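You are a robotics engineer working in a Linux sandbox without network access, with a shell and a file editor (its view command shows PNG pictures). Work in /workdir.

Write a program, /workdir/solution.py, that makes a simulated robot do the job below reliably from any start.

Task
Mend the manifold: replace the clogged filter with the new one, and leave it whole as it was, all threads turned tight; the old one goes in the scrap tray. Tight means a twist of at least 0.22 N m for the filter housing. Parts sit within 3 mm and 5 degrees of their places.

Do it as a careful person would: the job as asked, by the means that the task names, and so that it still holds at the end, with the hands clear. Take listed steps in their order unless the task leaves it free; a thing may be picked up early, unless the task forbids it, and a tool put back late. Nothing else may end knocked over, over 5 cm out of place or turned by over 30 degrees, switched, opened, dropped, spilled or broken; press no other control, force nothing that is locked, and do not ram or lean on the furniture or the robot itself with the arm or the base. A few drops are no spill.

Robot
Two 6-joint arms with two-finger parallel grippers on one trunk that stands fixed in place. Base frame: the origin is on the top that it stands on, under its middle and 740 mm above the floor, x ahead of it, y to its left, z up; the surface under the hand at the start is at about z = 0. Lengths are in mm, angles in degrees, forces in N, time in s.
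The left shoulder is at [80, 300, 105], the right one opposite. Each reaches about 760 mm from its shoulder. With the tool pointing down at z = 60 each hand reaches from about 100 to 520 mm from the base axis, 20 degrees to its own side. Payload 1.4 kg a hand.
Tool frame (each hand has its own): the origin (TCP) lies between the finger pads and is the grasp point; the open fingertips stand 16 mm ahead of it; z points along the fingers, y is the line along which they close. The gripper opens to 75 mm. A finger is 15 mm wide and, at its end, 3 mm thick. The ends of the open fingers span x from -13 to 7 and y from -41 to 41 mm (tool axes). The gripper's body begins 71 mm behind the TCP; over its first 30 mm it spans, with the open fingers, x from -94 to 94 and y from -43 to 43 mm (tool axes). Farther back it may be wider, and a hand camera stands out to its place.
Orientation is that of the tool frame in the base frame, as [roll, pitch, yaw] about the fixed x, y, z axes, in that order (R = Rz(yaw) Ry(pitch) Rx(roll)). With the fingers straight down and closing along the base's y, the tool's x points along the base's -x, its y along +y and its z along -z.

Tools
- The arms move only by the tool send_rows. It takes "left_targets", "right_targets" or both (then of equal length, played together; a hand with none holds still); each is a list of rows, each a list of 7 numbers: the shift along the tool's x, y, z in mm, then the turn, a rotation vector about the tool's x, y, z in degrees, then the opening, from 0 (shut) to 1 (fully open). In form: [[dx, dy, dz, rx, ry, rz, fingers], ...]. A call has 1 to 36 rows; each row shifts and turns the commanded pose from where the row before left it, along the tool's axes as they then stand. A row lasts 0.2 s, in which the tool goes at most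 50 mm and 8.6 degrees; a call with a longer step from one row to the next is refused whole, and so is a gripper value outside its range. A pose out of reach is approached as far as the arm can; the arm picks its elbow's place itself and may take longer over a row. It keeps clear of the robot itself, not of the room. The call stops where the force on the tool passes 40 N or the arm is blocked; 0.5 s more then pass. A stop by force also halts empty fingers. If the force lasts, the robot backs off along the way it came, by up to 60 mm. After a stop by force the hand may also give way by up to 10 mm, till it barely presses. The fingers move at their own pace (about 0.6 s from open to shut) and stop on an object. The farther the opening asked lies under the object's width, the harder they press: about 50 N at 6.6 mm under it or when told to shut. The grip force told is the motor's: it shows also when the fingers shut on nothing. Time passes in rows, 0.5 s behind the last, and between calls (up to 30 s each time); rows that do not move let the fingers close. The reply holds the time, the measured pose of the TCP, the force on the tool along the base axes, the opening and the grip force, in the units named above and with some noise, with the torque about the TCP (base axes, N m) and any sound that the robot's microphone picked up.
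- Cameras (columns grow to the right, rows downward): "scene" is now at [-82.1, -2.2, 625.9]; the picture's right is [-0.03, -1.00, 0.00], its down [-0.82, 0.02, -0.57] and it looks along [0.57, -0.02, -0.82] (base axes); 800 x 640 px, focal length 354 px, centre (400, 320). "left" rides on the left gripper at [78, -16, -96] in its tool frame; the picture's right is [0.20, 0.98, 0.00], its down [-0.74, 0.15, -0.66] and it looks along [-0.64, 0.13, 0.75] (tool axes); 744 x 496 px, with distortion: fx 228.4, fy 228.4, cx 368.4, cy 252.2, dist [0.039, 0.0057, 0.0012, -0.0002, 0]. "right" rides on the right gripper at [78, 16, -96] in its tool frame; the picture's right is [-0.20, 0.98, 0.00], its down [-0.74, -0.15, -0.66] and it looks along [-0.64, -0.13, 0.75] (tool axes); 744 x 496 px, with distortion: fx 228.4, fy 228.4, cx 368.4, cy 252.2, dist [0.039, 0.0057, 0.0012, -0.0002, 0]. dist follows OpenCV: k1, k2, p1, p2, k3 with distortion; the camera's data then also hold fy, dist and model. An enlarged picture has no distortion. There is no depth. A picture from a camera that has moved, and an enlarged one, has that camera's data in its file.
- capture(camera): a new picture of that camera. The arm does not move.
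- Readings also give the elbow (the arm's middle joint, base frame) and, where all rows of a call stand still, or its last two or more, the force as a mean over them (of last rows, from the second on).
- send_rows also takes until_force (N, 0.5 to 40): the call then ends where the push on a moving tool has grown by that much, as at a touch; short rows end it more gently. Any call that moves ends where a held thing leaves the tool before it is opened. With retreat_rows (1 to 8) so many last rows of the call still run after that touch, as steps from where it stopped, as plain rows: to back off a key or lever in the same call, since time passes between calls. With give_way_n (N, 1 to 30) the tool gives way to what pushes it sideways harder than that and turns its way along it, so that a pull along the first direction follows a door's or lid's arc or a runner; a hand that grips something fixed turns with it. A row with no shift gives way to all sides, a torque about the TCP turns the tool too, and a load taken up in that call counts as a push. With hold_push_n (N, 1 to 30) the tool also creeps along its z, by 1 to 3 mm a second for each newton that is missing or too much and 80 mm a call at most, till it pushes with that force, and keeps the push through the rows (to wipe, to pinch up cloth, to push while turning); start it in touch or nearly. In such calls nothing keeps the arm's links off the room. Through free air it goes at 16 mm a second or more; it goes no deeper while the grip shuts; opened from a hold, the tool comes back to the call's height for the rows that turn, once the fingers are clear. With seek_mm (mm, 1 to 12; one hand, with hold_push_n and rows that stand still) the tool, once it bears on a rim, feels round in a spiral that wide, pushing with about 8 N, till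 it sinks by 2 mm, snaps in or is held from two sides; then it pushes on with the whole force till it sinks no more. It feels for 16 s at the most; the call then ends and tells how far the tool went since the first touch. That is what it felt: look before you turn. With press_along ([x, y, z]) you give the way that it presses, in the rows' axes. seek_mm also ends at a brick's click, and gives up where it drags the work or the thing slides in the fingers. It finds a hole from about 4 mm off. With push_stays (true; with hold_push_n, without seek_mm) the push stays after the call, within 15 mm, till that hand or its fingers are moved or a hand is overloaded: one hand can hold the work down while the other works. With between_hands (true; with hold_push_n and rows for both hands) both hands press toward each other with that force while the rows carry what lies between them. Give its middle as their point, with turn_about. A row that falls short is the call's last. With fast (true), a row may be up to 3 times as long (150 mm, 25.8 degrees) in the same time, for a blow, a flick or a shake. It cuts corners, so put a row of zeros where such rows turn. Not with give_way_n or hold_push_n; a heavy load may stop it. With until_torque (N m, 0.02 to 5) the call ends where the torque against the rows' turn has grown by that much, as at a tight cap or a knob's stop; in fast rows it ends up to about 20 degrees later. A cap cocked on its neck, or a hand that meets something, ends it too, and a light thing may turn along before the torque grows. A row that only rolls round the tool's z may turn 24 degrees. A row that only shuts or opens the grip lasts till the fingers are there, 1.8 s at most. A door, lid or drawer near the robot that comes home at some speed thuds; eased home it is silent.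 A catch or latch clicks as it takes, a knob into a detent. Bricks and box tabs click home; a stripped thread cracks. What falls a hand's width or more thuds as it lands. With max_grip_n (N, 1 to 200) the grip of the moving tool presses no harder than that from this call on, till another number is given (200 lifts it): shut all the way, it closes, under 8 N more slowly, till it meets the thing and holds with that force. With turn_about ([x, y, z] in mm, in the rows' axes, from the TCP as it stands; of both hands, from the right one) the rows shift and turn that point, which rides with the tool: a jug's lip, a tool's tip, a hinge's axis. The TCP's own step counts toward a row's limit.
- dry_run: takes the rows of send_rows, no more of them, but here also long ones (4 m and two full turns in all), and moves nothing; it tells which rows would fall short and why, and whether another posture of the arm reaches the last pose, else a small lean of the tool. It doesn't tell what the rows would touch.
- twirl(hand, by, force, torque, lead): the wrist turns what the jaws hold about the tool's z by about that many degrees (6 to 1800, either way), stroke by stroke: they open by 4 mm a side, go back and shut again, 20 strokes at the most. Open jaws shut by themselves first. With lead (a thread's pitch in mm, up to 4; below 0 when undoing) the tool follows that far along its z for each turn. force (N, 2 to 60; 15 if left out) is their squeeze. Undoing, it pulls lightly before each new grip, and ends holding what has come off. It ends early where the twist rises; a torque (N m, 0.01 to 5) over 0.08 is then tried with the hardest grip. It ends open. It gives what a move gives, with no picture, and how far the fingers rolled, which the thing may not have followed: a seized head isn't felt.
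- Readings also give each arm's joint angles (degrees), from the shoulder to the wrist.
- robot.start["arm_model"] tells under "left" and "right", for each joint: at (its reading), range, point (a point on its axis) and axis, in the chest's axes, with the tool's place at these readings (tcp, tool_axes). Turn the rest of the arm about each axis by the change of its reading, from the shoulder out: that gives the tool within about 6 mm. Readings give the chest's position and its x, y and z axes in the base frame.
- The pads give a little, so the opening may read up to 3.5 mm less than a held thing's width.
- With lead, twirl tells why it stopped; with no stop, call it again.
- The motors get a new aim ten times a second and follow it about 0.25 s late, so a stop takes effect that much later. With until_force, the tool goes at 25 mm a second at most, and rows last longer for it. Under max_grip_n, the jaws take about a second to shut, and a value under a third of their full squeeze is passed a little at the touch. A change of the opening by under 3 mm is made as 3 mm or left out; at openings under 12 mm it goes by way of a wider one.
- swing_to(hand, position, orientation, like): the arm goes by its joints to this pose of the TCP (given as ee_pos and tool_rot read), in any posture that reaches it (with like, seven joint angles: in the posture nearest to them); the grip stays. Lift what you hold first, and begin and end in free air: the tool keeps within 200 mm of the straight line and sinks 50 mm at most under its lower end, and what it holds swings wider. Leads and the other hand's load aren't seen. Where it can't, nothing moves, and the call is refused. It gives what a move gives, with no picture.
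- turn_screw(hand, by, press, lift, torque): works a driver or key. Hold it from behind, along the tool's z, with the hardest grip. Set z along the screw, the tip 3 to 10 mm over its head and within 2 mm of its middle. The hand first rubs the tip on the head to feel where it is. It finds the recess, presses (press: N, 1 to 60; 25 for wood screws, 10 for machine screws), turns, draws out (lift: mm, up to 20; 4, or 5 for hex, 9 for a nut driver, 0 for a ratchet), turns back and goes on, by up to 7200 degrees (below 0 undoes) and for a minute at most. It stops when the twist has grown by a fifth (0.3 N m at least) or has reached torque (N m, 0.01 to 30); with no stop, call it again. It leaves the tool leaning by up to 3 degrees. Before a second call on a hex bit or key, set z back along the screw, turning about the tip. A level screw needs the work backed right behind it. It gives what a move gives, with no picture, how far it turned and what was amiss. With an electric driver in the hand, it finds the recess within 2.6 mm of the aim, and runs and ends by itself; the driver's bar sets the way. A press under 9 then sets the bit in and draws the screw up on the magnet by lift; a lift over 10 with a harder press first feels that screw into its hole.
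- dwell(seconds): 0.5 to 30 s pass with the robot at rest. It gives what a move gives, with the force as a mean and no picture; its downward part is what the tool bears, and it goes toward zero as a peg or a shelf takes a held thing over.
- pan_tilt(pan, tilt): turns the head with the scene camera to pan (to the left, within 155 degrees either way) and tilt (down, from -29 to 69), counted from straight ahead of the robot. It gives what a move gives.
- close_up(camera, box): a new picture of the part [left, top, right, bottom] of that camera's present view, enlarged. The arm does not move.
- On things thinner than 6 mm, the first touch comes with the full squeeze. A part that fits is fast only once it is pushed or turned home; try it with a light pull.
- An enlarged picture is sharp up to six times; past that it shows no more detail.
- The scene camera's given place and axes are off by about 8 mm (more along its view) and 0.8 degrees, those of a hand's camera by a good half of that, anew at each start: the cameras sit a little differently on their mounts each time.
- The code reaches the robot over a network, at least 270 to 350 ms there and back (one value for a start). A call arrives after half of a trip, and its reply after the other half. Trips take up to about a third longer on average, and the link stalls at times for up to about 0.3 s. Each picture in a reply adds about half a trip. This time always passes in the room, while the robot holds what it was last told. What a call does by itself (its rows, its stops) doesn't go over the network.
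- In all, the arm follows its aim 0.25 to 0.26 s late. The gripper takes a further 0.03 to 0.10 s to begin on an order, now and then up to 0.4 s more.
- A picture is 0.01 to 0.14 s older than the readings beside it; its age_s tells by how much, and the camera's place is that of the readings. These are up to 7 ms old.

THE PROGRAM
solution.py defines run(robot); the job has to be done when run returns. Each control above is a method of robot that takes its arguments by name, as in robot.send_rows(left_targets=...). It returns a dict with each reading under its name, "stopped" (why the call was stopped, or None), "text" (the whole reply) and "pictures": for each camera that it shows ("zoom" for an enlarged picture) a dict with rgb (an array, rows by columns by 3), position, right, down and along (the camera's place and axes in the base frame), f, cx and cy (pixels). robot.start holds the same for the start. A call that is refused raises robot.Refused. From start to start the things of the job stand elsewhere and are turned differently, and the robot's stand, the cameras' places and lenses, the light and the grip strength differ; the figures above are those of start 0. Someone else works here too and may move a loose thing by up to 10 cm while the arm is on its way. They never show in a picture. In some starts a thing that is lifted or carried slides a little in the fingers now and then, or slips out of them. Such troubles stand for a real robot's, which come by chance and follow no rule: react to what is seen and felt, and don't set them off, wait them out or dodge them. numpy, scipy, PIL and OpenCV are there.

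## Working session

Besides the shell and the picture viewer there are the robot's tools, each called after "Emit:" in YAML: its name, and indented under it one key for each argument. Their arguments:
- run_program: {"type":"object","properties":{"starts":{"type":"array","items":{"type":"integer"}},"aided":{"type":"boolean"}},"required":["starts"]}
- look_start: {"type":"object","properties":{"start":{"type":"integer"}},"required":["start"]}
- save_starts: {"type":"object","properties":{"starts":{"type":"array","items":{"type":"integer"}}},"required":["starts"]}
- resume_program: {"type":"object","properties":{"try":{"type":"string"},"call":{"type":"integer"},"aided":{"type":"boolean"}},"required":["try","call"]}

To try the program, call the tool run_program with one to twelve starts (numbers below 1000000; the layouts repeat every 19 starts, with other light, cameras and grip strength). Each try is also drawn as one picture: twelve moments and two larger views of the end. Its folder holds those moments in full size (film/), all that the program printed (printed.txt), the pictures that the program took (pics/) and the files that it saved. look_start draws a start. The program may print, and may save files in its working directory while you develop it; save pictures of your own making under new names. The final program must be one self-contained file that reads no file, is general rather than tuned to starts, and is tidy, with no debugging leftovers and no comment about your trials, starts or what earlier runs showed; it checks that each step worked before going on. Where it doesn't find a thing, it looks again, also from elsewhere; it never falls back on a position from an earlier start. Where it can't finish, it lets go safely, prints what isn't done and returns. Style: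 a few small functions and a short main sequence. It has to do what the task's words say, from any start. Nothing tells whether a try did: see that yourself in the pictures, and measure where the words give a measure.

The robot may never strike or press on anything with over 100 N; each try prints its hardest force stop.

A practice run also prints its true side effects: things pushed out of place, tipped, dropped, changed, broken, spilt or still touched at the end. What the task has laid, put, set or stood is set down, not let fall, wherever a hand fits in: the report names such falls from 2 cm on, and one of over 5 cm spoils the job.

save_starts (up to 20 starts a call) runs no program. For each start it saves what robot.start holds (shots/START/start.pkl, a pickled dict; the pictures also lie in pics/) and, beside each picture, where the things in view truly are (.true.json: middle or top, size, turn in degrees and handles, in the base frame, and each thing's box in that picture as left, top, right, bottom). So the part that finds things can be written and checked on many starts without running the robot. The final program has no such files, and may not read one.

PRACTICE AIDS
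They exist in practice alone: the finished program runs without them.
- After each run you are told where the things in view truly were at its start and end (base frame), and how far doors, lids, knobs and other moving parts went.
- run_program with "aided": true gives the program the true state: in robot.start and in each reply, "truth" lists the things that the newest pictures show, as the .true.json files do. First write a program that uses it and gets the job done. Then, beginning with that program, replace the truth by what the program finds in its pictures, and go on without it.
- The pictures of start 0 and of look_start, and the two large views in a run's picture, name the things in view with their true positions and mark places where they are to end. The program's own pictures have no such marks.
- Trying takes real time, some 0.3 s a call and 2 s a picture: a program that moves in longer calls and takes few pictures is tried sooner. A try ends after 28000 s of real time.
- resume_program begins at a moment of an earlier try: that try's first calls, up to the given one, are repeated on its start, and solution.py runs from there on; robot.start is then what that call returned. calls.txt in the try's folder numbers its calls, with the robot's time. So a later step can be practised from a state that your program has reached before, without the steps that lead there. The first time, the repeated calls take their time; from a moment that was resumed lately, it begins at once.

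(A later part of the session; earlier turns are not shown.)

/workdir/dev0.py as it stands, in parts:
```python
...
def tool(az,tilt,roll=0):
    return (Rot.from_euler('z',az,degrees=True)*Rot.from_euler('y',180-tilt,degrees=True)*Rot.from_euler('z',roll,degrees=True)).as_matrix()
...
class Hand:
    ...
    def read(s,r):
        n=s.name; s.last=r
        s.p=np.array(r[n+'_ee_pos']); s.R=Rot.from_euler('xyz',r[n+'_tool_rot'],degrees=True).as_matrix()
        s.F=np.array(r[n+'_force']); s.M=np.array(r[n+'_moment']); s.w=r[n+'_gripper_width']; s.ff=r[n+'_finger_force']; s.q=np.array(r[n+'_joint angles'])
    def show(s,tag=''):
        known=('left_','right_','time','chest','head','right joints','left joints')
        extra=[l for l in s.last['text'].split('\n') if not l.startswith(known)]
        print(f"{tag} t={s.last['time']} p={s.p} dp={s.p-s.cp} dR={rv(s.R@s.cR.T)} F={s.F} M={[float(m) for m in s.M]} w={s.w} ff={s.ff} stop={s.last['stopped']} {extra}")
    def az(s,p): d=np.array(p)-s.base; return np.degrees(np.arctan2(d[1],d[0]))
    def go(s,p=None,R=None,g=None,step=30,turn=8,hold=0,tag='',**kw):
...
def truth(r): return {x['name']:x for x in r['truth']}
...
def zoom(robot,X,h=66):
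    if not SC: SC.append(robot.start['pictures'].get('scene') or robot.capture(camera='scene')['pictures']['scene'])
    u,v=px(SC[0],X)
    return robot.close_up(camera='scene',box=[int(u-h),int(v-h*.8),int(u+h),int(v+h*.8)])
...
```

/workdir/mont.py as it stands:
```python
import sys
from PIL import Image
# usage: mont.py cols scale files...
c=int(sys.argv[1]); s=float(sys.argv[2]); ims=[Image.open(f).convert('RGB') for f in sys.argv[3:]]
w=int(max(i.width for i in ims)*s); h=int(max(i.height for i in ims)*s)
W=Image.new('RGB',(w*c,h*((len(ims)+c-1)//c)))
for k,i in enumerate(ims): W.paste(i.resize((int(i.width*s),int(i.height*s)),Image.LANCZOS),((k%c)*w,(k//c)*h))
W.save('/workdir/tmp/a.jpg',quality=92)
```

Emit:
resume_program:
  try: "011_start13"
  call: 291
  aided: true

```text
start 13: the program ran to its end; ended at 549 s after 27 calls; force stops 0; side effects: none; picture: runs/012_start13/film.png
truly, at the start (base frame, mm): sprayer manifold middle [327.0, -41.0, 61.0], turned -66.0 degrees; new filter middle [362.0, -258.0, 44.0], turned -49.0 degrees; filter housing middle [327.0, -41.0, 104.0], turned -66.0 degrees; scrap tray inside top [340.0, 256.0, 4.0], turned -79.0 degrees; scrap tray middle [340.0, 256.0, 15.0], turned -79.0 degrees; sprayer parts board middle [325.0, -274.0, 12.0], turned -101.0 degrees; sprayer leaflet middle [590.0, 45.0, 133.0], turned -88.0 degrees
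truly, at the end (base frame, mm): sprayer manifold middle [312.0, -32.0, 61.0], turned -84.0 degrees; filter stopper middle [312.0, -31.0, 138.0], turned -96.0 degrees; filter housing middle [312.0, -32.0, 104.0], turned -143.0 degrees; clogged filter middle [340.0, 258.0, 39.0], turned -25.0 degrees; scrap tray inside top [340.0, 256.0, 4.0], turned -79.0 degrees; scrap tray middle [340.0, 256.0, 15.0], turned -79.0 degrees; sprayer parts board middle [325.0, -274.0, 12.0], turned -101.0 degrees; sprayer leaflet middle [590.0, 45.0, 133.0], turned -88.0 degrees
.0, 156.0] manifold -65.0 [326.0, -43.0, 61.0] None []
5 dR [0.1 1.3 3.6] M [-0.19, 0.08, 0.4] dp [-5.1 -1.7  1.9] w 48.8 housing -120.0 [52.0, 156.0] manifold -65.0 [326.0, -43.0, 61.0] None []
6 dR [0.  1.4 3.6] M [0.39, -0.09, 0.57] dp [-5.7 -1.   1.8] w 48.8 housing -123.0 [52.0, 156.0] manifold -65.0 [326.0, -43.0, 61.0] None []
7 dR [-0.3  1.5  5.8] M [0.49, -0.15, 0.89] dp [-5.7 -1.3  1.9] w 48.8 housing -124.0 [52.0, 156.0] manifold -65.0 [326.0, -43.0, 61.0] None []
8 dR [-0.6  1.4  6.8] M [0.46, -0.14, 1.05] dp [-6.9 -0.7  2. ] w 48.8 housing -125.0 [52.0, 156.0] manifold -67.0 [325.0, -43.0, 61.0] None []
9 dR [-0.7  1.5  7.4] M [0.44, -0.03, 1.11] dp [-6.6 -0.6  1.9] w 48.8 housing -126.0 [52.0, 156.0] manifold -67.0 [325.0, -42.0, 61.0] None []
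10 dR [-0.8  1.7  6.6] M [0.52, 0.0, 1.03] dp [-6.4 -0.5  1.7] w 48.8 housing -126.0 [52.0, 156.0] manifold -67.0 [325.0, -42.0, 61.0] None []
11 dR [-0.4  1.4  5.7] M [0.21, 0.03, 0.85] dp [-6.1 -0.5  1.6] w 48.8 housing -126.0 [52.0, 156.0] manifold -67.0 [324.0, -42.0, 61.0] None []
12 dR [-0.3  1.3  3.9] M [0.24, 0.06, 0.54] dp [-4.9 -0.7  1.8] w 48.8 housing -126.0 [52.0, 156.0] manifold -67.0 [324.0, -42.0, 61.0] None []
13 dR [-0.3  1.2  2.8] M [0.18, -0.05, 0.37] dp [-4.5 -0.9  1.7] w 48.2 housing -126.0 [52.0, 156.0] manifold -67.0 [324.0, -42.0, 61.0] None []
14 dR [-0.4  1.1  4.1] M [0.71, -0.35, 0.7] dp [-4.2 -1.   1.7] w 47.9 housing -126.0 [52.0, 156.0] manifold -67.0 [324.0, -42.0, 61.0] None []
15 dR [-0.3  1.7  4.9] M [0.68, -0.31, 0.8] dp [-6.2 -0.6  1.4] w 47.9 housing -128.0 [52.0, 156.0] manifold -69.0 [322.0, -42.0, 61.0] None []
16 dR [-0.1  1.9  4.7] M [0.72, -0.46, 0.76] dp [-9.5  0.4  1.4] w 47.9 housing -131.0 [52.0, 156.0] manifold -72.0 [319.0, -40.0, 61.0] None []
17 dR [0.2 2.6 5. ] M [0.8, -0.46, 0.81] dp [-11.4   1.8   1.7] w 47.9 housing -133.0 [52.0, 157.0] manifold -75.0 [317.0, -39.0, 61.0] None []
18 dR [0.4 3.  5.5] M [0.75, -0.46, 0.81] dp [-13.9   3.2   1.6] w 48.2 housing -135.0 [52.0, 157.0] manifold -77.0 [314.0, -37.0, 61.0] None []
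19 dR [0.8 3.1 6. ] M [0.71, -0.45, 0.93] dp [-13.8   4.9   1.4] w 48.2 housing -138.0 [52.0, 157.0] manifold -79.0 [314.0, -36.0, 61.0] None []
20 dR [1.1 3.1 6.1] M [0.68, -0.49, 0.88] dp [-14.7   6.9   1.3] w 48.2 housing -140.0 [52.0, 156.0] manifold -82.0 [314.0, -33.0, 61.0] None []
21 dR [1.4 3.4 6.6] M [0.64, -0.5, 0.97] dp [-16.5   8.4   1.3] w 48.2 housing -143.0 [52.0, 156.0] manifold -84.0 [312.0, -32.0, 61.0] None []
```

```bash
cd /workdir; head -12 runs/012_start13/printed.txt
```

```text
at t=510.2 p=[332.2 -38.6 136.6] dp=[ 2.2 -0.6  4.6] dR=[ 0.2 -0.4 -0.1] F=[0.1 0.1 1.6] M=[-0.08, -0.02, -0.03] w=74.6 ff=0.1 stop=None []
grip t=512.0 p=[331.4 -38.7 134.4] dp=[ 1.4 -0.7  2.4] dR=[ 0.1 -0.3 -0. ] F=[-1.6  0.6  0.8] M=[0.0, -0.32, 0.03] w=49.2 ff=57.0 stop=None []
turn t=514.8 p=[325.9 -40.3 134.3] dp=[-4.1 -2.3  2.3] dR=[-0.1  1.   1.9] F=[-1.9 -1.2  0.9] M=[-0.01, -0.1, 0.17] w=48.8 ff=54.9 stop=None []
0 dR [-0.   0.8  2.1] M [-0.13, -0.01, 0.24] dp [-4.5 -1.9  2.2] w 48.8 housing -107.0 [52.0, 156.0] manifold -65.0 [326.0, -43.0, 61.0] None []
1 dR [0.  0.9 2.4] M [-0.01, -0.02, 0.3] dp [-4.6 -2.   2.2] w 48.8 housing -109.0 [52.0, 156.0] manifold -65.0 [326.0, -43.0, 61.0] None []
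2 dR [0.1 1.  2.6] M [-0.04, -0.02, 0.31] dp [-5.1 -1.6  2. ] w 48.8 housing -112.0 [52.0, 156.0] manifold -65.0 [326.0, -43.0, 61.0] None []
3 dR [0.1 1.1 2.6] M [0.13, -0.14, 0.43] dp [-5.3 -1.4  2. ] w 48.8 housing -115.0 [52.0, 156.0] manifold -65.0 [326.0, -43.0, 61.0] None []
4 dR [0.1 0.9 3.4] M [0.05, 0.02, 0.38] dp [-5.2 -1.6  2. ] w 48.8 housing -118.0 [52.0, 156.0] manifold -65.0 [326.0, -43.0, 61.0] None []
5 dR [0.1 1.3 3.6] M [-0.19, 0.08, 0.4] dp [-5.1 -1.7  1.9] w 48.8 housing -120.0 [52.0, 156.0] manifold -65.0 [326.0, -43.0, 61.0] None []
6 dR [0.  1.4 3.6] M [0.39, -0.09, 0.57] dp [-5.7 -1.   1.8] w 48.8 housing -123.0 [52.0, 156.0] manifold -65.0 [326.0, -43.0, 61.0] None []
7 dR [-0.3  1.5  5.8] M [0.49, -0.15, 0.89] dp [-5.7 -1.3  1.9] w 48.8 housing -124.0 [52.0, 156.0] manifold -65.0 [326.0, -43.0, 61.0] None []
8 dR [-0.6  1.4  6.8] M [0.46, -0.14, 1.05] dp [-6.9 -0.7  2. ] w 48.8 housing -125.0 [52.0, 156.0] manifold -67.0 [325.0, -43.0, 61.0] None []
```

```bash
cd /workdir
python3 mont.py 3 0.8 data/010/{198_zoom,176_zoom,208_zoom,218_right,220_zoom,221_zoom}.png
```

```text
(no output)
```

View /workdir/tmp/a.jpg

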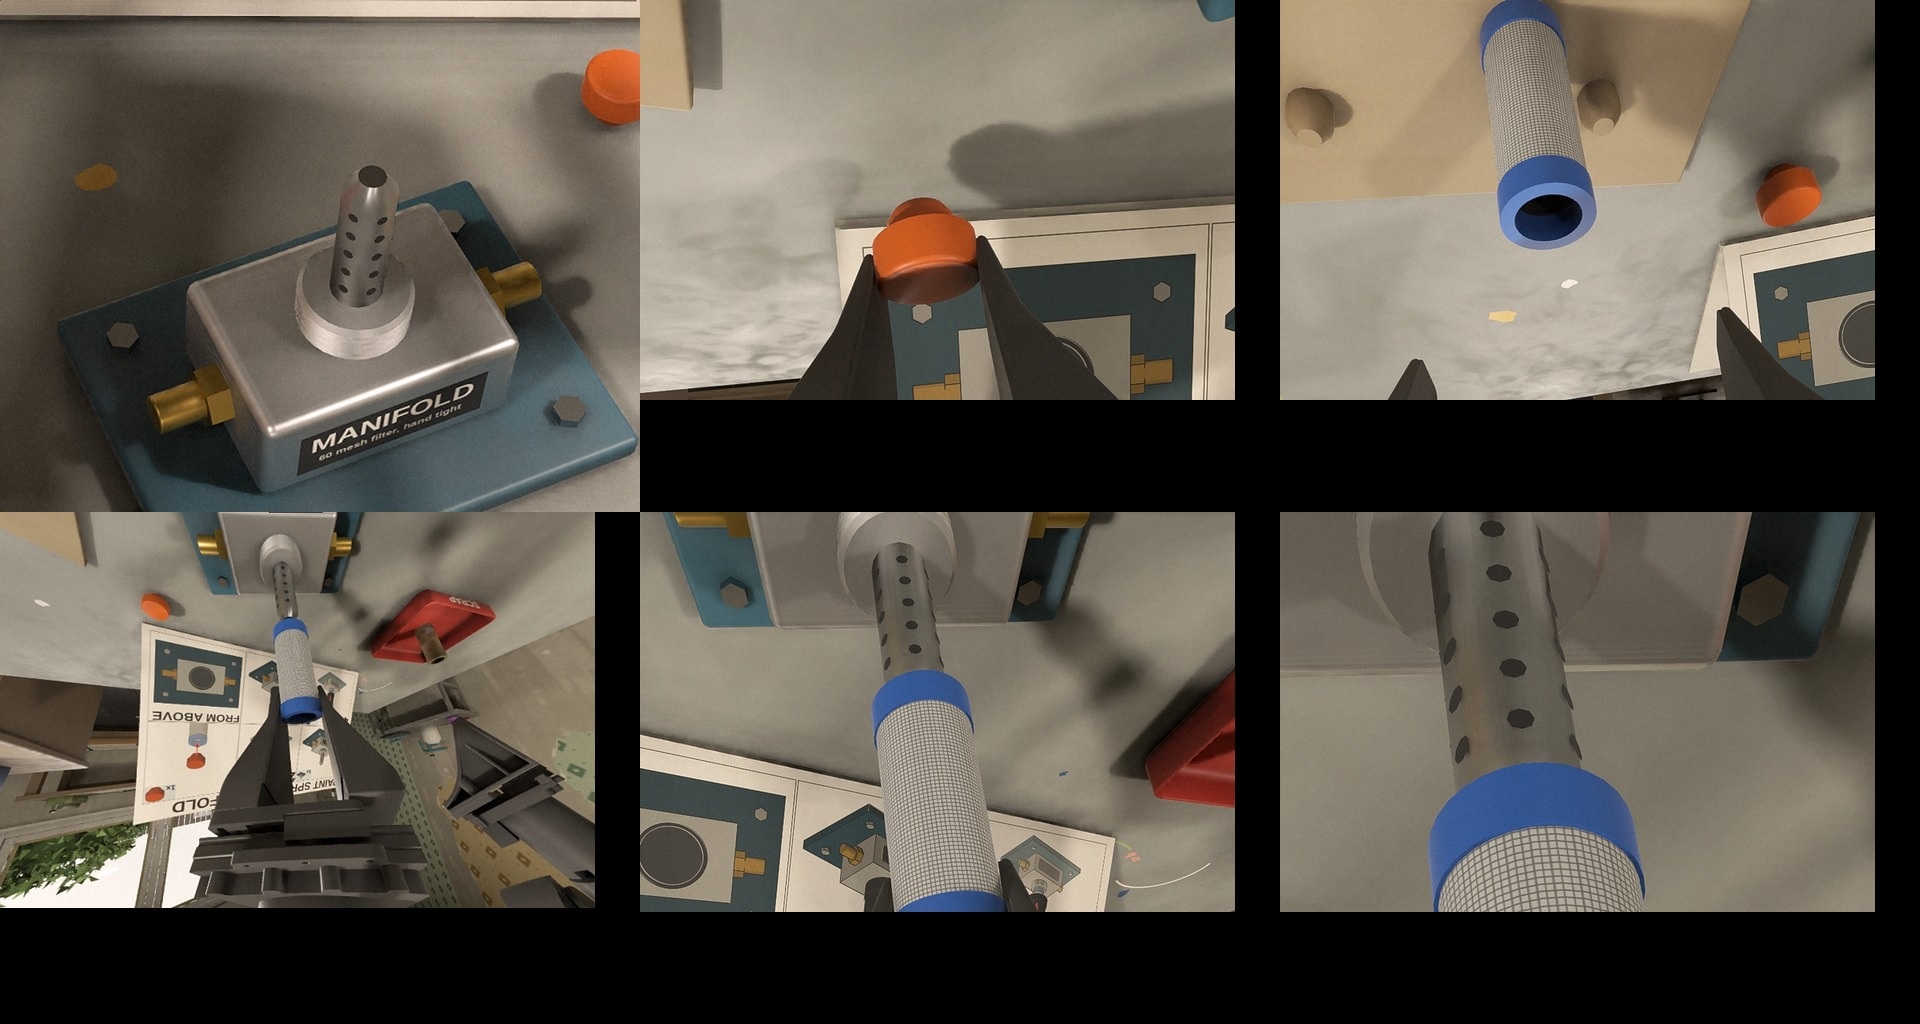

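```bash
cd /workdir
python3 - <<'E'
import json
for s in (8,16):
    print([x for x in json.load(open(f'/workdir/shots/{s}/pics/000_scene.true.json'))['things'] if x['name']=='new filter'])
E
cat > e4.py <<'E'
LOG=[]
def shot(h,tag,box=None):
    r=h.robot.close_up(camera=h.name,box=box) if box else h.robot.capture(camera=h.name)
    p=r['pictures']['zoom' if box else h.name]
    LOG.append(dict(tag=tag,hand=h.name,pic=p,p=h.p,R=h.R,q=h.q,w=h.w,truth=r['truth']))
def dither(h,a=5):
    rows=[];prev=np.zeros(3);n=12
    for i in range(1,n+1):
        k=a*(1-i/n); d=k*(-1)**i*np.array([np.cos(i*.8),np.sin(i*.8),np.cos(i*1.3)])
        rows.append([*map(float,d-prev),0,0,0,h.g]); prev=d
    h.read(h.robot.send_rows(**{h.name+'_targets':rows})); h.show('dither')
def run(robot):
    T=truth(robot.start); m=np.array(T['sprayer manifold']['centre'])*[1,1,0]
    LOG.append(dict(tag='scene',pic=robot.start['pictures']['scene'],truth=robot.start['truth']))
    r=zoom(robot,m+[0,0,70],66); LOG.append(dict(tag='scenezoom',pic=r['pictures']['zoom'],truth=r['truth']))
    for name in ('left','right'):
        h=Hand(robot,name); az=h.az(m); home=h.base+[250,0,210]
        h.go(home,tool(0,20)); shot(h,'fingers',[270,150,470,283])
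        h.go(m+[0,0,205],tool(az,30),tag='pre'); shot(h,'m_hi')
        if name=='left':
            h.go(m+[0,0,135],step=15,tag='at'); shot(h,'m_at'); shot(h,'m_at_z',[170,0,570,300])
            dither(h); shot(h,'m_at2')
            h.go(m+[0,0,175]); h.go(R=tool(az-50,25)); h.go(m+[0,0,150],tag='m50');shot(h,'m_-50')
            h.go(m+[0,0,175]); h.go(R=tool(az+50,25)); h.go(m+[0,0,150],tag='p50');shot(h,'m_50')
            h.go(m+[0,0,205],tool(az,30),tag='pre'); dither(h); shot(h,'m_hi2')
        else:
            P=np.array(T['new filter']['centre'])*[1,1,0]
            h.go(P+[0,0,205],tool(h.az(P),30)); h.go(P+[0,0,130],tag='f'); shot(h,'f_hi'); 
            for i in range(3):
                h.go(h.cp+P+[0,0,105]-h.p); print('   iter',h.p-P-[0,0,105])
            shot(h,'f_z',[250,60,490,280])
        h.go(h.cp*[1,1,0]+[0,0,210]); h.go(home,tool(0,20))
    pickle.dump(LOG,open('log.pkl','wb'))
E
cat dev0.py e4.py > solution.py
```

```text
[{'name': 'new filter', 'centre': [425.0, -247.0, 13.0], 'size': [27.0, 27.0, 70.0], 'yaw': -94.0, 'tilt': 90, 'foot_top_z': [-3.0, 29.0], 'box': [545, 276, 558, 305]}]
[{'name': 'new filter', 'centre': [372.0, -220.0, 13.0], 'size': [27.0, 27.0, 70.0], 'yaw': -82.0, 'tilt': 90, 'foot_top_z': [-5.0, 32.0], 'box': [530, 354, 552, 386]}]
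```

Emit:
run_program:
  starts: [0,2,5,7,8,12,14,17]
  aided: true

```text
start 0: the program ran to its end; ended at 52 s after 36 calls; force stops 0; side effects: none; picture: runs/013_start0/film.png
truly, at the start (base frame, mm): sprayer manifold middle [260.0, -93.0, 61.0], turned -114.0 degrees; new filter middle [286.0, -231.0, 44.0], turned -134.0 degrees; filter housing middle [260.0, -93.0, 104.0], turned -114.0 degrees; scrap tray inside top [282.0, 189.0, 4.0], turned -62.0 degrees; sprayer leaflet middle [503.0, -183.0, 133.0], turned -88.0 degrees; sprayer parts board middle [262.0, -326.0, 12.0], turned -80.0 degrees; scrap tray middle [282.0, 189.0, 15.0], turned -62.0 degrees
truly, at the end (base frame, mm): sprayer manifold middle [260.0, -93.0, 61.0], turned -114.0 degrees; new filter middle [286.0, -231.0, 44.0], turned -134.0 degrees; filter housing middle [260.0, -93.0, 104.0], turned -114.0 degrees; scrap tray inside top [282.0, 189.0, 4.0], turned -62.0 degrees; sprayer parts board middle [262.0, -326.0, 12.0], turned -80.0 degrees; scrap tray middle [282.0, 189.0, 15.0], turned -62.0 degrees; sprayer leaflet middle [503.0, -183.0, 133.0], turned -88.0 degrees
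pre t=6.5 p=[261.2 -88.8 206.8] dp=[1.2 4.2 1.8] dR=[-0.1  0.   0.8] F=[-1.   4.4 -3.5] M=[0.0, -0.04, 0.01] w=75.0 ff=0.0 stop=None []
at t=8.9 p=[262.3 -92.7 130.6] dp=[ 2.3  0.3 -4.4] dR=[0.9 0.5 0.7] F=[ 1.4 -1.3  1. ] M=[0.03, 0.01, 0.03] w=75.0 ff=0.0 stop=None []
dither t=13.2 p=[260.8 -92.5 130.7] dp=[ 0.8  0.5 -4.3] dR=[0.6 0.3 0.3] F=[ 1.1 -0.6  0.1] M=[0.02, -0.03, -0.01] w=75.0 ff=0.2 stop=None []
m50 t=18.6 p=[259.1 -94.4 143.8] dp=[-0.9 -1.4 -6.2] dR=[1.1 0.2 0.4] F=[ 2.8 -4.3  2.5] M=[0.05, -0.02, 0.01] w=75.0 ff=0.0 stop=None []
p50 t=24.7 p=[260.3 -93.5 142.3] dp=[ 0.3 -0.5 -7.7] dR=[ 1.1  0.9 -0.1] F=[ 1.7 -3.   2.2] M=[0.01, 0.02, -0.01] w=75.0 ff=0.0 stop=None []
pre t=27.5 p=[259.6 -94.5 194.6] dp=[ -0.4  -1.5 -10.4] dR=[1.4 0.6 0.4] F=[-0.4  0.1 -0.9] M=[-0.03, 0.0, 0.05] w=75.0 ff=0.1 stop=None []
dither t=30.8 p=[259.8 -93.4 201.2] dp=[-0.2 -0.4 -3.8] dR=[0.5 0.2 0.3] F=[ 0.8 -1.8  1. ] M=[0.05, 0.01, 0.02] w=75.0 ff=0.1 stop=None []
pre t=41.0 p=[257.9 -95.5 204.7] dp=[-2.1 -2.5 -0.3] dR=[ 0.2  0.4 -0.5] F=[-0.4 -1.7 -0.8] M=[0.0, 0.04, 0.02] w=75.0 ff=0.1 stop=None []
f t=44.8 p=[ 285.6 -230.6  131.1] dp=[-0.4  0.4  1.1] dR=[-0.4  0.5  0.1] F=[1.7 1.3 2. ] M=[-0.02, 0.05, 0.02] w=75.0 ff=0.0 stop=None []
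   iter [ 0.2 -1.1  0.9]
   iter [-0.3 -0.1 -0.6]
   iter [-0.2 -0.4 -0.7]

start 2: the program crashed; ended at 1 s after 2 calls; force stops 0; side effects: none; picture: runs/013_start2/film.png
truly, at the start (base frame, mm): sprayer manifold middle [337.0, 93.0, 61.0], turned -149.0 degrees; new filter middle [290.0, -265.0, 44.0], turned -154.0 degrees; filter housing middle [337.0, 93.0, 104.0], turned -149.0 degrees; scrap tray inside top [310.0, 329.0, 4.0], turned -66.0 degrees; scrap tray middle [310.0, 329.0, 15.0], turned -66.0 degrees; sprayer parts board middle [272.0, -213.0, 12.0], turned -105.0 degrees; sprayer leaflet middle [573.0, 110.0, 133.0], turned -96.0 degrees
truly, at the end (base frame, mm): sprayer manifold middle [337.0, 93.0, 61.0], turned -149.0 degrees; new filter middle [290.0, -265.0, 44.0], turned -154.0 degrees; filter housing middle [337.0, 93.0, 104.0], turned -149.0 degrees; scrap tray inside top [310.0, 329.0, 4.0], turned -66.0 degrees; scrap tray middle [310.0, 329.0, 15.0], turned -66.0 degrees; sprayer parts board middle [272.0, -213.0, 12.0], turned -105.0 degrees; sprayer leaflet middle [573.0, 110.0, 133.0], turned -96.0 degrees
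Traceback (most recent call last):
  File "solution.py", line 62, in run
    h.go(home,tool(0,20)); shot(h,'fingers',[270,150,470,283])
    ~~~~^^^^^^^^^^^^^^^^^
  File "solution.py", line 30, in go
    s.read(s.robot.send_rows(**{s.name+'_targets':rows[i:i+36]},**kw))
           ~~~~~~~~~~~~~~~~~^^^^^^^^^^^^^^^^^^^^^^^^^^^^^^^^^^^^^^^^^
Refused: 1.0013333333333332 is not a number from 0 to 1

start 5: the program ran to its end; ended at 53 s after 36 calls; force stops 0; side effects: none; picture: runs/013_start5/film.png
truly, at the start (base frame, mm): sprayer manifold middle [154.0, -64.0, 61.0], turned -65.0 degrees; new filter middle [293.0, -298.0, 44.0], turned 149.0 degrees; filter housing middle [154.0, -64.0, 104.0], turned -65.0 degrees; scrap tray inside top [260.0, 144.0, 4.0], turned -82.0 degrees; sprayer parts board middle [295.0, -353.0, 12.0], turned -97.0 degrees; scrap tray middle [260.0, 144.0, 15.0], turned -82.0 degrees; sprayer leaflet middle [494.0, 22.0, 133.0], turned -87.0 degrees
truly, at the end (base frame, mm): sprayer manifold middle [154.0, -64.0, 61.0], turned -65.0 degrees; new filter middle [293.0, -298.0, 44.0], turned 149.0 degrees; filter housing middle [154.0, -64.0, 104.0], turned -65.0 degrees; scrap tray inside top [260.0, 144.0, 4.0], turned -82.0 degrees; sprayer parts board middle [295.0, -353.0, 12.0], turned -97.0 degrees; scrap tray middle [260.0, 144.0, 15.0], turned -82.0 degrees; sprayer leaflet middle [494.0, 22.0, 133.0], turned -87.0 degrees
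pre t=6.4 p=[155.9 -60.2 205.3] dp=[1.9 3.8 0.3] dR=[0.2 0.1 0.7] F=[-0.8  2.7 -2.4] M=[-0.04, -0.01, 0.05] w=74.9 ff=0.0 stop=None []
at t=8.8 p=[153.7 -63.8 133.3] dp=[-0.3  0.2 -1.7] dR=[0.5 0.7 0.2] F=[ 0.7 -2.6  1.2] M=[0.0, 0.08, -0.01] w=74.9 ff=0.1 stop=None []
dither t=13.1 p=[153.4 -64.2 132.1] dp=[-0.6 -0.2 -2.9] dR=[0.4 0.5 0.1] F=[ 0.5  0.1 -0.3] M=[0.02, 0.01, -0.03] w=74.9 ff=0.0 stop=None []
m50 t=18.2 p=[153.1 -64.9 148.6] dp=[-0.9 -0.9 -1.4] dR=[ 0.2 -0.   0.4] F=[ 0.5 -1.2  1.6] M=[0.06, -0.01, 0.03] w=74.9 ff=0.1 stop=None []
p50 t=24.3 p=[148.7 -69.1 150.6] dp=[-5.3 -5.1  0.6] dR=[-1.1  1.2 -0.9] F=[ 0.3 -3.1  1.5] M=[0.02, 0.05, -0.03] w=74.9 ff=0.0 stop=None []
pre t=27.1 p=[152.7 -65.2 197. ] dp=[-1.3 -1.2 -8. ] dR=[ 0.8  0.  -0.1] F=[-0.1  0.4 -1.3] M=[-0.01, 0.01, 0.01] w=74.9 ff=0.1 stop=None []
dither t=30.3 p=[153.9 -64.2 201.2] dp=[-0.1 -0.2 -3.8] dR=[ 0.5 -0.   0. ] F=[ 0.1  0.  -0.5] M=[-0.01, -0.01, 0.04] w=74.9 ff=0.0 stop=None []
pre t=40.7 p=[152.  -67.1 199.8] dp=[-2.  -3.1 -5.2] dR=[-0.8  0.7 -0.1] F=[ 0.3 -1.  -1.9] M=[-0.01, 0.08, -0.02] w=74.9 ff=0.1 stop=None []
f t=45.5 p=[ 294.1 -299.   129.9] dp=[ 1.1 -1.  -0.1] dR=[-0.2 -0.  -0.3] F=[ 1.9 -0.7  1. ] M=[0.0, 0.1, 0.0] w=74.9 ff=0.1 stop=None []
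   iter [-1.3 -0.5 -1.3]
   iter [-1.4 -0.1 -1.2]
   iter [-1.4  0.1 -1.6]

start 7: the program ran to its end; ended at 51 s after 36 calls; force stops 0; side effects: none; picture: runs/013_start7/film.png
truly, at the start (base frame, mm): sprayer manifold middle [187.0, 30.0, 61.0], turned -106.0 degrees; new filter middle [267.0, -147.0, 44.0], turned -99.0 degrees; filter housing middle [187.0, 30.0, 104.0], turned -106.0 degrees; scrap tray inside top [243.0, 359.0, 4.0], turned -95.0 degrees; scrap tray middle [243.0, 359.0, 15.0], turned -95.0 degrees; sprayer parts board middle [255.0, -215.0, 12.0], turned -72.0 degrees; sprayer leaflet middle [517.0, 56.0, 133.0], turned -96.0 degrees
truly, at the end (base frame, mm): sprayer manifold middle [187.0, 30.0, 61.0], turned -106.0 degrees; new filter middle [267.0, -147.0, 44.0], turned -99.0 degrees; filter housing middle [187.0, 30.0, 104.0], turned -106.0 degrees; scrap tray inside top [243.0, 359.0, 4.0], turned -95.0 degrees; scrap tray middle [243.0, 359.0, 15.0], turned -95.0 degrees; sprayer parts board middle [255.0, -215.0, 12.0], turned -72.0 degrees; sprayer leaflet middle [517.0, 56.0, 133.0], turned -96.0 degrees
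pre t=5.5 p=[186.6  34.5 204.5] dp=[-0.4  4.5 -0.5] dR=[0.5 0.5 0.9] F=[-0.2  1.7 -2.4] M=[0.02, 0.02, -0.04] w=74.9 ff=0.0 stop=None []
at t=7.8 p=[188.1  28.7 136.2] dp=[ 1.1 -1.3  1.2] dR=[0.3 0.3 0.6] F=[ 0.5 -1.   1.2] M=[0.05, 0.02, 0.0] w=74.9 ff=0.1 stop=None []
dither t=12.0 p=[187.   31.6 132.9] dp=[ 0.   1.6 -2.1] dR=[0.5 0.2 0.2] F=[-0.3  0.4 -0.3] M=[0.02, 0.02, -0.04] w=74.9 ff=0.0 stop=None []
m50 t=17.0 p=[187.   29.7 153.5] dp=[ 0.  -0.3  3.5] dR=[ 0.1 -0.5  0.2] F=[ 1.  -2.4  2.1] M=[0.09, -0.02, 0.04] w=74.9 ff=0.1 stop=None []
p50 t=23.0 p=[187.   28.9 152.8] dp=[ 0.  -1.1  2.8] dR=[ 0.1  0.2 -0.1] F=[-0.2 -0.7  1.6] M=[0.04, 0.05, -0.03] w=74.9 ff=0.0 stop=None []
pre t=25.7 p=[186.7  29.4 199.4] dp=[-0.3 -0.6 -5.6] dR=[0.8 0.2 0.2] F=[ 0.2 -0.2 -0.9] M=[0.0, 0.01, 0.04] w=74.9 ff=0.1 stop=None []
dither t=28.9 p=[186.7  31.2 201.2] dp=[-0.3  1.2 -3.8] dR=[0.5 0.1 0.3] F=[-0.2  0.2 -1.1] M=[0.02, 0.0, 0.05] w=74.9 ff=0.0 stop=None []
pre t=38.8 p=[186.9  23.8 203.3] dp=[-0.1 -6.2 -1.7] dR=[-0.9  0.2 -0.9] F=[-0.9 -2.6 -3. ] M=[-0.03, -0.03, 0.01] w=74.9 ff=0.0 stop=None []
f t=42.9 p=[ 266.5 -146.4  132. ] dp=[-0.5  0.6  2. ] dR=[-0.4  0.2 -0.4] F=[0.6 1.6 1.7] M=[-0.02, 0.08, -0.06] w=74.9 ff=0.1 stop=None []
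   iter [-1.1 -1.9  0.1]
   iter [-0.2 -1.   0.1]
   iter [-0.3 -0.6 -0.4]

start 8: the program ran to its end; ended at 52 s after 36 calls; force stops 0; side effects: none; picture: runs/013_start8/film.png
truly, at the start (base frame, mm): sprayer manifold middle [188.0, -11.0, 61.0], turned -114.0 degrees; new filter middle [425.0, -247.0, 13.0], turned -94.0 degrees; filter housing middle [188.0, -11.0, 104.0], turned -114.0 degrees; scrap tray inside top [374.0, 225.0, 4.0], turned -68.0 degrees; scrap tray middle [374.0, 225.0, 15.0], turned -68.0 degrees; sprayer parts board middle [279.0, -285.0, 12.0], turned -93.0 degrees; sprayer leaflet middle [587.0, 4.0, 133.0], turned -93.0 degrees
truly, at the end (base frame, mm): sprayer manifold middle [188.0, -11.0, 61.0], turned -114.0 degrees; new filter middle [425.0, -247.0, 13.0], turned -94.0 degrees; filter housing middle [188.0, -11.0, 104.0], turned -114.0 degrees; scrap tray inside top [374.0, 225.0, 4.0], turned -68.0 degrees; sprayer parts board middle [279.0, -285.0, 12.0], turned -93.0 degrees; scrap tray middle [374.0, 225.0, 15.0], turned -68.0 degrees; sprayer leaflet middle [587.0, 4.0, 133.0], turned -93.0 degrees
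pre t=5.9 p=[187.9  -6.7 203.3] dp=[-0.1  4.3 -1.7] dR=[0.7 0.3 0.9] F=[-1.1  1.4 -2. ] M=[-0.02, 0.02, 0.02] w=75.0 ff=0.1 stop=None []
at t=8.2 p=[188.9 -11.1 133.5] dp=[ 0.9 -0.1 -1.5] dR=[0.9 0.3 0.7] F=[ 0.8 -1.4  0.8] M=[0.04, -0.03, 0.04] w=75.0 ff=0.1 stop=None []
dither t=12.4 p=[188.4 -10.5 133.2] dp=[ 0.4  0.5 -1.8] dR=[0.6 0.1 0.3] F=[ 0.4 -0.5  0.1] M=[0.01, -0.03, -0.03] w=75.0 ff=0.0 stop=None []
m50 t=17.4 p=[187.9 -11.2 148.8] dp=[-0.1 -0.2 -1.2] dR=[ 0.7 -0.   0.2] F=[ 0.6 -2.2  0.8] M=[0.02, 0.01, 0.0] w=75.0 ff=0.0 stop=None []
p50 t=23.4 p=[187.5 -10.6 149.2] dp=[-0.5  0.4 -0.8] dR=[ 0.5  0.4 -0.2] F=[ 0.4 -2.2  0.7] M=[0.05, 0.03, -0.03] w=75.0 ff=0.1 stop=None []
pre t=26.1 p=[187.1 -11.6 197.9] dp=[-0.9 -0.6 -7.1] dR=[0.9 0.1 0.2] F=[-0.3  0.3 -0.8] M=[-0.03, 0.0, 0.03] w=75.0 ff=0.2 stop=None []
dither t=29.4 p=[187.9 -10.8 201.9] dp=[-0.1  0.2 -3.1] dR=[ 0.5 -0.1  0.1] F=[-0.3  0.1 -0.4] M=[0.04, 0.01, 0.03] w=75.0 ff=0.1 stop=None []
pre t=39.4 p=[188.7 -16.3 202.9] dp=[ 0.7 -5.3 -2.1] dR=[-0.5  0.  -1. ] F=[ 0.3 -2.1 -2.1] M=[-0.01, -0.01, 0.0] w=75.0 ff=0.0 stop=None []
f t=44.5 p=[ 426.3 -243.7  128.5] dp=[ 1.3  3.3 -1.5] dR=[0.  0.5 1. ] F=[3.6 1.3 1.4] M=[0.0, 0.01, 0.02] w=75.0 ff=0.1 stop=None []
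   iter [-1.4  0.5 -1.4]
   iter [-1.2 -0.8 -1.6]
   iter [-1.1 -1.2 -1.5]

start 12: the program crashed; ended at 1 s after 2 calls; force stops 0; side effects: none; picture: runs/013_start12/film.png
truly, at the start (base frame, mm): sprayer manifold middle [244.0, -9.0, 61.0], turned -71.0 degrees; new filter middle [435.0, -217.0, 35.0], turned -96.0 degrees; filter housing middle [244.0, -9.0, 104.0], turned -71.0 degrees; scrap tray inside top [342.0, 261.0, 4.0], turned -97.0 degrees; scrap tray middle [342.0, 261.0, 15.0], turned -97.0 degrees; sprayer parts board middle [287.0, -312.0, 12.0], turned -97.0 degrees; sprayer leaflet middle [584.0, -74.0, 133.0], turned -91.0 degrees
truly, at the end (base frame, mm): sprayer manifold middle [244.0, -9.0, 61.0], turned -71.0 degrees; new filter middle [435.0, -217.0, 35.0], turned -96.0 degrees; filter housing middle [244.0, -9.0, 104.0], turned -71.0 degrees; scrap tray inside top [342.0, 261.0, 4.0], turned -97.0 degrees; scrap tray middle [342.0, 261.0, 15.0], turned -97.0 degrees; sprayer parts board middle [287.0, -312.0, 12.0], turned -97.0 degrees; sprayer leaflet middle [584.0, -74.0, 133.0], turned -91.0 degrees
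Traceback (most recent call last):
  File "solution.py", line 62, in run
    h.go(home,tool(0,20)); shot(h,'fingers',[270,150,470,283])
    ~~~~^^^^^^^^^^^^^^^^^
  File "solution.py", line 30, in go
    s.read(s.robot.send_rows(**{s.name+'_targets':rows[i:i+36]},**kw))
           ~~~~~~~~~~~~~~~~~^^^^^^^^^^^^^^^^^^^^^^^^^^^^^^^^^^^^^^^^^
Refused: 1.0013333333333332 is not a number from 0 to 1

start 14: the program ran to its end; ended at 53 s after 36 calls; force stops 0; side effects: none; picture: runs/013_start14/film.png
truly, at the start (base frame, mm): sprayer manifold middle [249.0, 37.0, 61.0], turned -116.0 degrees; new filter middle [324.0, -245.0, 44.0], turned -170.0 degrees; filter housing middle [249.0, 37.0, 104.0], turned -116.0 degrees; scrap tray inside top [233.0, 244.0, 4.0], turned -89.0 degrees; scrap tray middle [233.0, 244.0, 15.0], turned -89.0 degrees; sprayer parts board middle [249.0, -192.0, 12.0], turned -101.0 degrees; sprayer leaflet middle [501.0, -16.0, 133.0], turned -89.0 degrees
truly, at the end (base frame, mm): sprayer manifold middle [249.0, 37.0, 61.0], turned -116.0 degrees; new filter middle [324.0, -245.0, 44.0], turned -170.0 degrees; filter housing middle [249.0, 37.0, 104.0], turned -116.0 degrees; scrap tray inside top [233.0, 244.0, 4.0], turned -89.0 degrees; scrap tray middle [233.0, 244.0, 15.0], turned -89.0 degrees; sprayer parts board middle [249.0, -192.0, 12.0], turned -101.0 degrees; sprayer leaflet middle [501.0, -16.0, 133.0], turned -89.0 degrees
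pre t=5.8 p=[246.   41.3 202.1] dp=[-3.   4.3 -2.9] dR=[0.5 0.4 0.7] F=[-0.7  1.5 -2. ] M=[0.03, 0.01, 0.06] w=74.9 ff=0.0 stop=None []
at t=8.3 p=[248.5  36.2 135.9] dp=[-0.5 -0.8  0.9] dR=[0.4 0.3 0.6] F=[ 1.4 -1.8  1.4] M=[0.07, 0.04, 0.03] w=74.9 ff=0.0 stop=None []
dither t=12.7 p=[248.7  37.1 134.2] dp=[-0.3  0.1 -0.8] dR=[0.2 0.  0.1] F=[ 0.9 -0.7  0.8] M=[-0.01, 0.0, -0.02] w=74.9 ff=0.2 stop=None []
m50 t=17.9 p=[247.3  35.9 151.6] dp=[-1.7 -1.1  1.6] dR=[0.1 0.2 0.2] F=[ 1.4 -1.4  1.3] M=[0.05, 0.01, -0.06] w=74.9 ff=0.0 stop=None []
p50 t=24.2 p=[248.2  36.6 151.9] dp=[-0.8 -0.4  1.9] dR=[ 0.1  0.3 -0.4] F=[ 0.3 -0.7  1.5] M=[0.04, 0.02, -0.01] w=74.9 ff=0.0 stop=None []
pre t=27.0 p=[248.2  36.4 199.3] dp=[-0.8 -0.6 -5.7] dR=[0.8 0.4 0.3] F=[ 1.  -1.7  0.8] M=[0.05, 0.02, 0.08] w=74.9 ff=0.0 stop=None []
dither t=30.3 p=[249.   37.2 202.4] dp=[ 0.   0.2 -2.6] dR=[ 0.2  0.1 -0.1] F=[-0.6 -0.6 -1.3] M=[0.01, -0.01, 0.03] w=74.9 ff=0.0 stop=None []
pre t=40.4 p=[250.4  30.9 203. ] dp=[ 1.4 -6.1 -2. ] dR=[-0.3  0.2 -0.9] F=[-1.5 -3.  -2.6] M=[-0.06, 0.0, -0.01] w=74.9 ff=0.0 stop=None []
f t=45.2 p=[ 325.5 -246.3  131. ] dp=[ 1.5 -1.3  1. ] dR=[-0.2  0.4 -0.3] F=[1.8 0.5 1.7] M=[0.0, 0.01, -0.05] w=74.9 ff=0.0 stop=None []
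   iter [-1.3 -1.2  0. ]
   iter [-1.2 -0.6  0.2]
   iter [0.4 0.  0.6]

start 17: the program ran to its end; ended at 52 s after 36 calls; force stops 0; side effects: none; picture: runs/013_start17/film.png
truly, at the start (base frame, mm): sprayer manifold middle [277.0, -17.0, 61.0], turned -101.0 degrees; new filter middle [346.0, -197.0, 44.0], turned 78.0 degrees; filter housing middle [277.0, -17.0, 104.0], turned -101.0 degrees; scrap tray inside top [221.0, 211.0, 4.0], turned -114.0 degrees; sprayer parts board middle [250.0, -243.0, 12.0], turned -88.0 degrees; sprayer leaflet middle [505.0, 123.0, 133.0], turned -83.0 degrees; scrap tray middle [221.0, 211.0, 15.0], turned -114.0 degrees
truly, at the end (base frame, mm): sprayer manifold middle [277.0, -17.0, 61.0], turned -101.0 degrees; new filter middle [346.0, -197.0, 44.0], turned 78.0 degrees; filter housing middle [277.0, -17.0, 104.0], turned -101.0 degrees; scrap tray inside top [221.0, 211.0, 4.0], turned -114.0 degrees; sprayer parts board middle [250.0, -243.0, 12.0], turned -88.0 degrees; scrap tray middle [221.0, 211.0, 15.0], turned -114.0 degrees; sprayer leaflet middle [505.0, 123.0, 133.0], turned -83.0 degrees
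pre t=5.8 p=[276.  -13.5 205.2] dp=[-1.   3.5  0.2] dR=[ 0.2 -0.1  0.9] F=[-1.1  2.4 -2. ] M=[0.0, 0.02, 0.05] w=75.0 ff=0.0 stop=None []
at t=8.1 p=[277.7 -18.  134.7] dp=[ 0.7 -1.  -0.3] dR=[0.5 0.1 0.9] F=[ 1.7 -1.9  0.3] M=[0.0, -0.01, 0.02] w=75.0 ff=0.1 stop=None []
dither t=12.5 p=[276.5 -16.5 132. ] dp=[-0.5  0.5 -3. ] dR=[0.6 0.2 0.2] F=[-0.4  0.3 -0.5] M=[-0.04, 0.03, 0.0] w=75.0 ff=0.2 stop=None []
m50 t=17.7 p=[277.2 -18.5 150.4] dp=[ 0.2 -1.5  0.4] dR=[ 0.2 -0.1  0.1] F=[ 2.2 -2.5  1.1] M=[0.0, 0.05, 0.02] w=75.0 ff=0.1 stop=None []
p50 t=24.0 p=[276.9 -15.1 146.1] dp=[-0.1  1.9 -3.9] dR=[ 0.7  0.7 -0.5] F=[ 0.9 -2.2  1.2] M=[0.02, 0.02, -0.01] w=75.0 ff=0.1 stop=None []
pre t=26.8 p=[276.1 -17.5 198. ] dp=[-0.9 -0.5 -7. ] dR=[0.8 0.4 0.2] F=[-0.1 -1.3  0.3] M=[0.01, 0.01, 0.02] w=75.0 ff=0.0 stop=None []
dither t=30.0 p=[277.5 -16.6 202.2] dp=[ 0.5  0.4 -2.8] dR=[0.3 0.  0.1] F=[ 1.2 -0.9  1.4] M=[0.06, 0.03, 0.0] w=75.0 ff=0.1 stop=None []
pre t=39.9 p=[274.7 -21.4 206. ] dp=[-2.3 -4.4  1. ] dR=[-0.2  0.3 -0.7] F=[-1.5 -1.8 -2.4] M=[-0.04, 0.0, -0.02] w=75.0 ff=0.1 stop=None []
f t=44.2 p=[ 346.8 -198.5  129.6] dp=[ 0.8 -1.5 -0.4] dR=[-0.3  0.1 -0.1] F=[1.5 1.4 0.9] M=[-0.05, -0.01, 0.0] w=75.0 ff=0.0 stop=None []
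   iter [ 0.6 -0.4  2.5]
   iter [ 0.1  0.  -0.2]
   iter [ 0.1  0.  -0.3]
```

```bash
cd /workdir
for s in 0 5 7 8 14 17; do cp runs/013_start$s/log.pkl data/s$s.pkl; done; ls -la data/*.pkl | head -2
python3 - <<'E'
import pickle
from PIL import Image
ims=[]
for s in (0,5,7,8,14,17):
    L=pickle.load(open(f'/workdir/data/s{s}.pkl','rb'))
    ims+= [Image.fromarray(x['pic']['rgb']) for x in L if x['tag']=='fingers'][s%2:s%2+1]
W=Image.new('RGB',(744*2,400*3))
for k,i in enumerate(ims): W.paste(i.crop((0,96,744,496)),((k%2)*744,(k//2)*400))
W.save('/workdir/tmp/a.jpg',quality=92)
print({k:v for k,v in L[2]['pic'].items() if k!='rgb'})
E
```

```text
-rw-r--r-- 1 agent agent 16415754 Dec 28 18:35 data/s0.pkl
-rw-r--r-- 1 agent agent 16415754 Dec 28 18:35 data/s14.pkl
{'position': array([203.2, 281. , 275.9]), 'right': array([-0.1916,  0.9785, -0.0765]), 'down': array([0.465 , 0.1591, 0.8709]), 'along': array([ 0.8644,  0.1314, -0.4854]), 'f': 856.5, 'cx': 366.0, 'cy': 382.7, 'age_s': 0.019}
```

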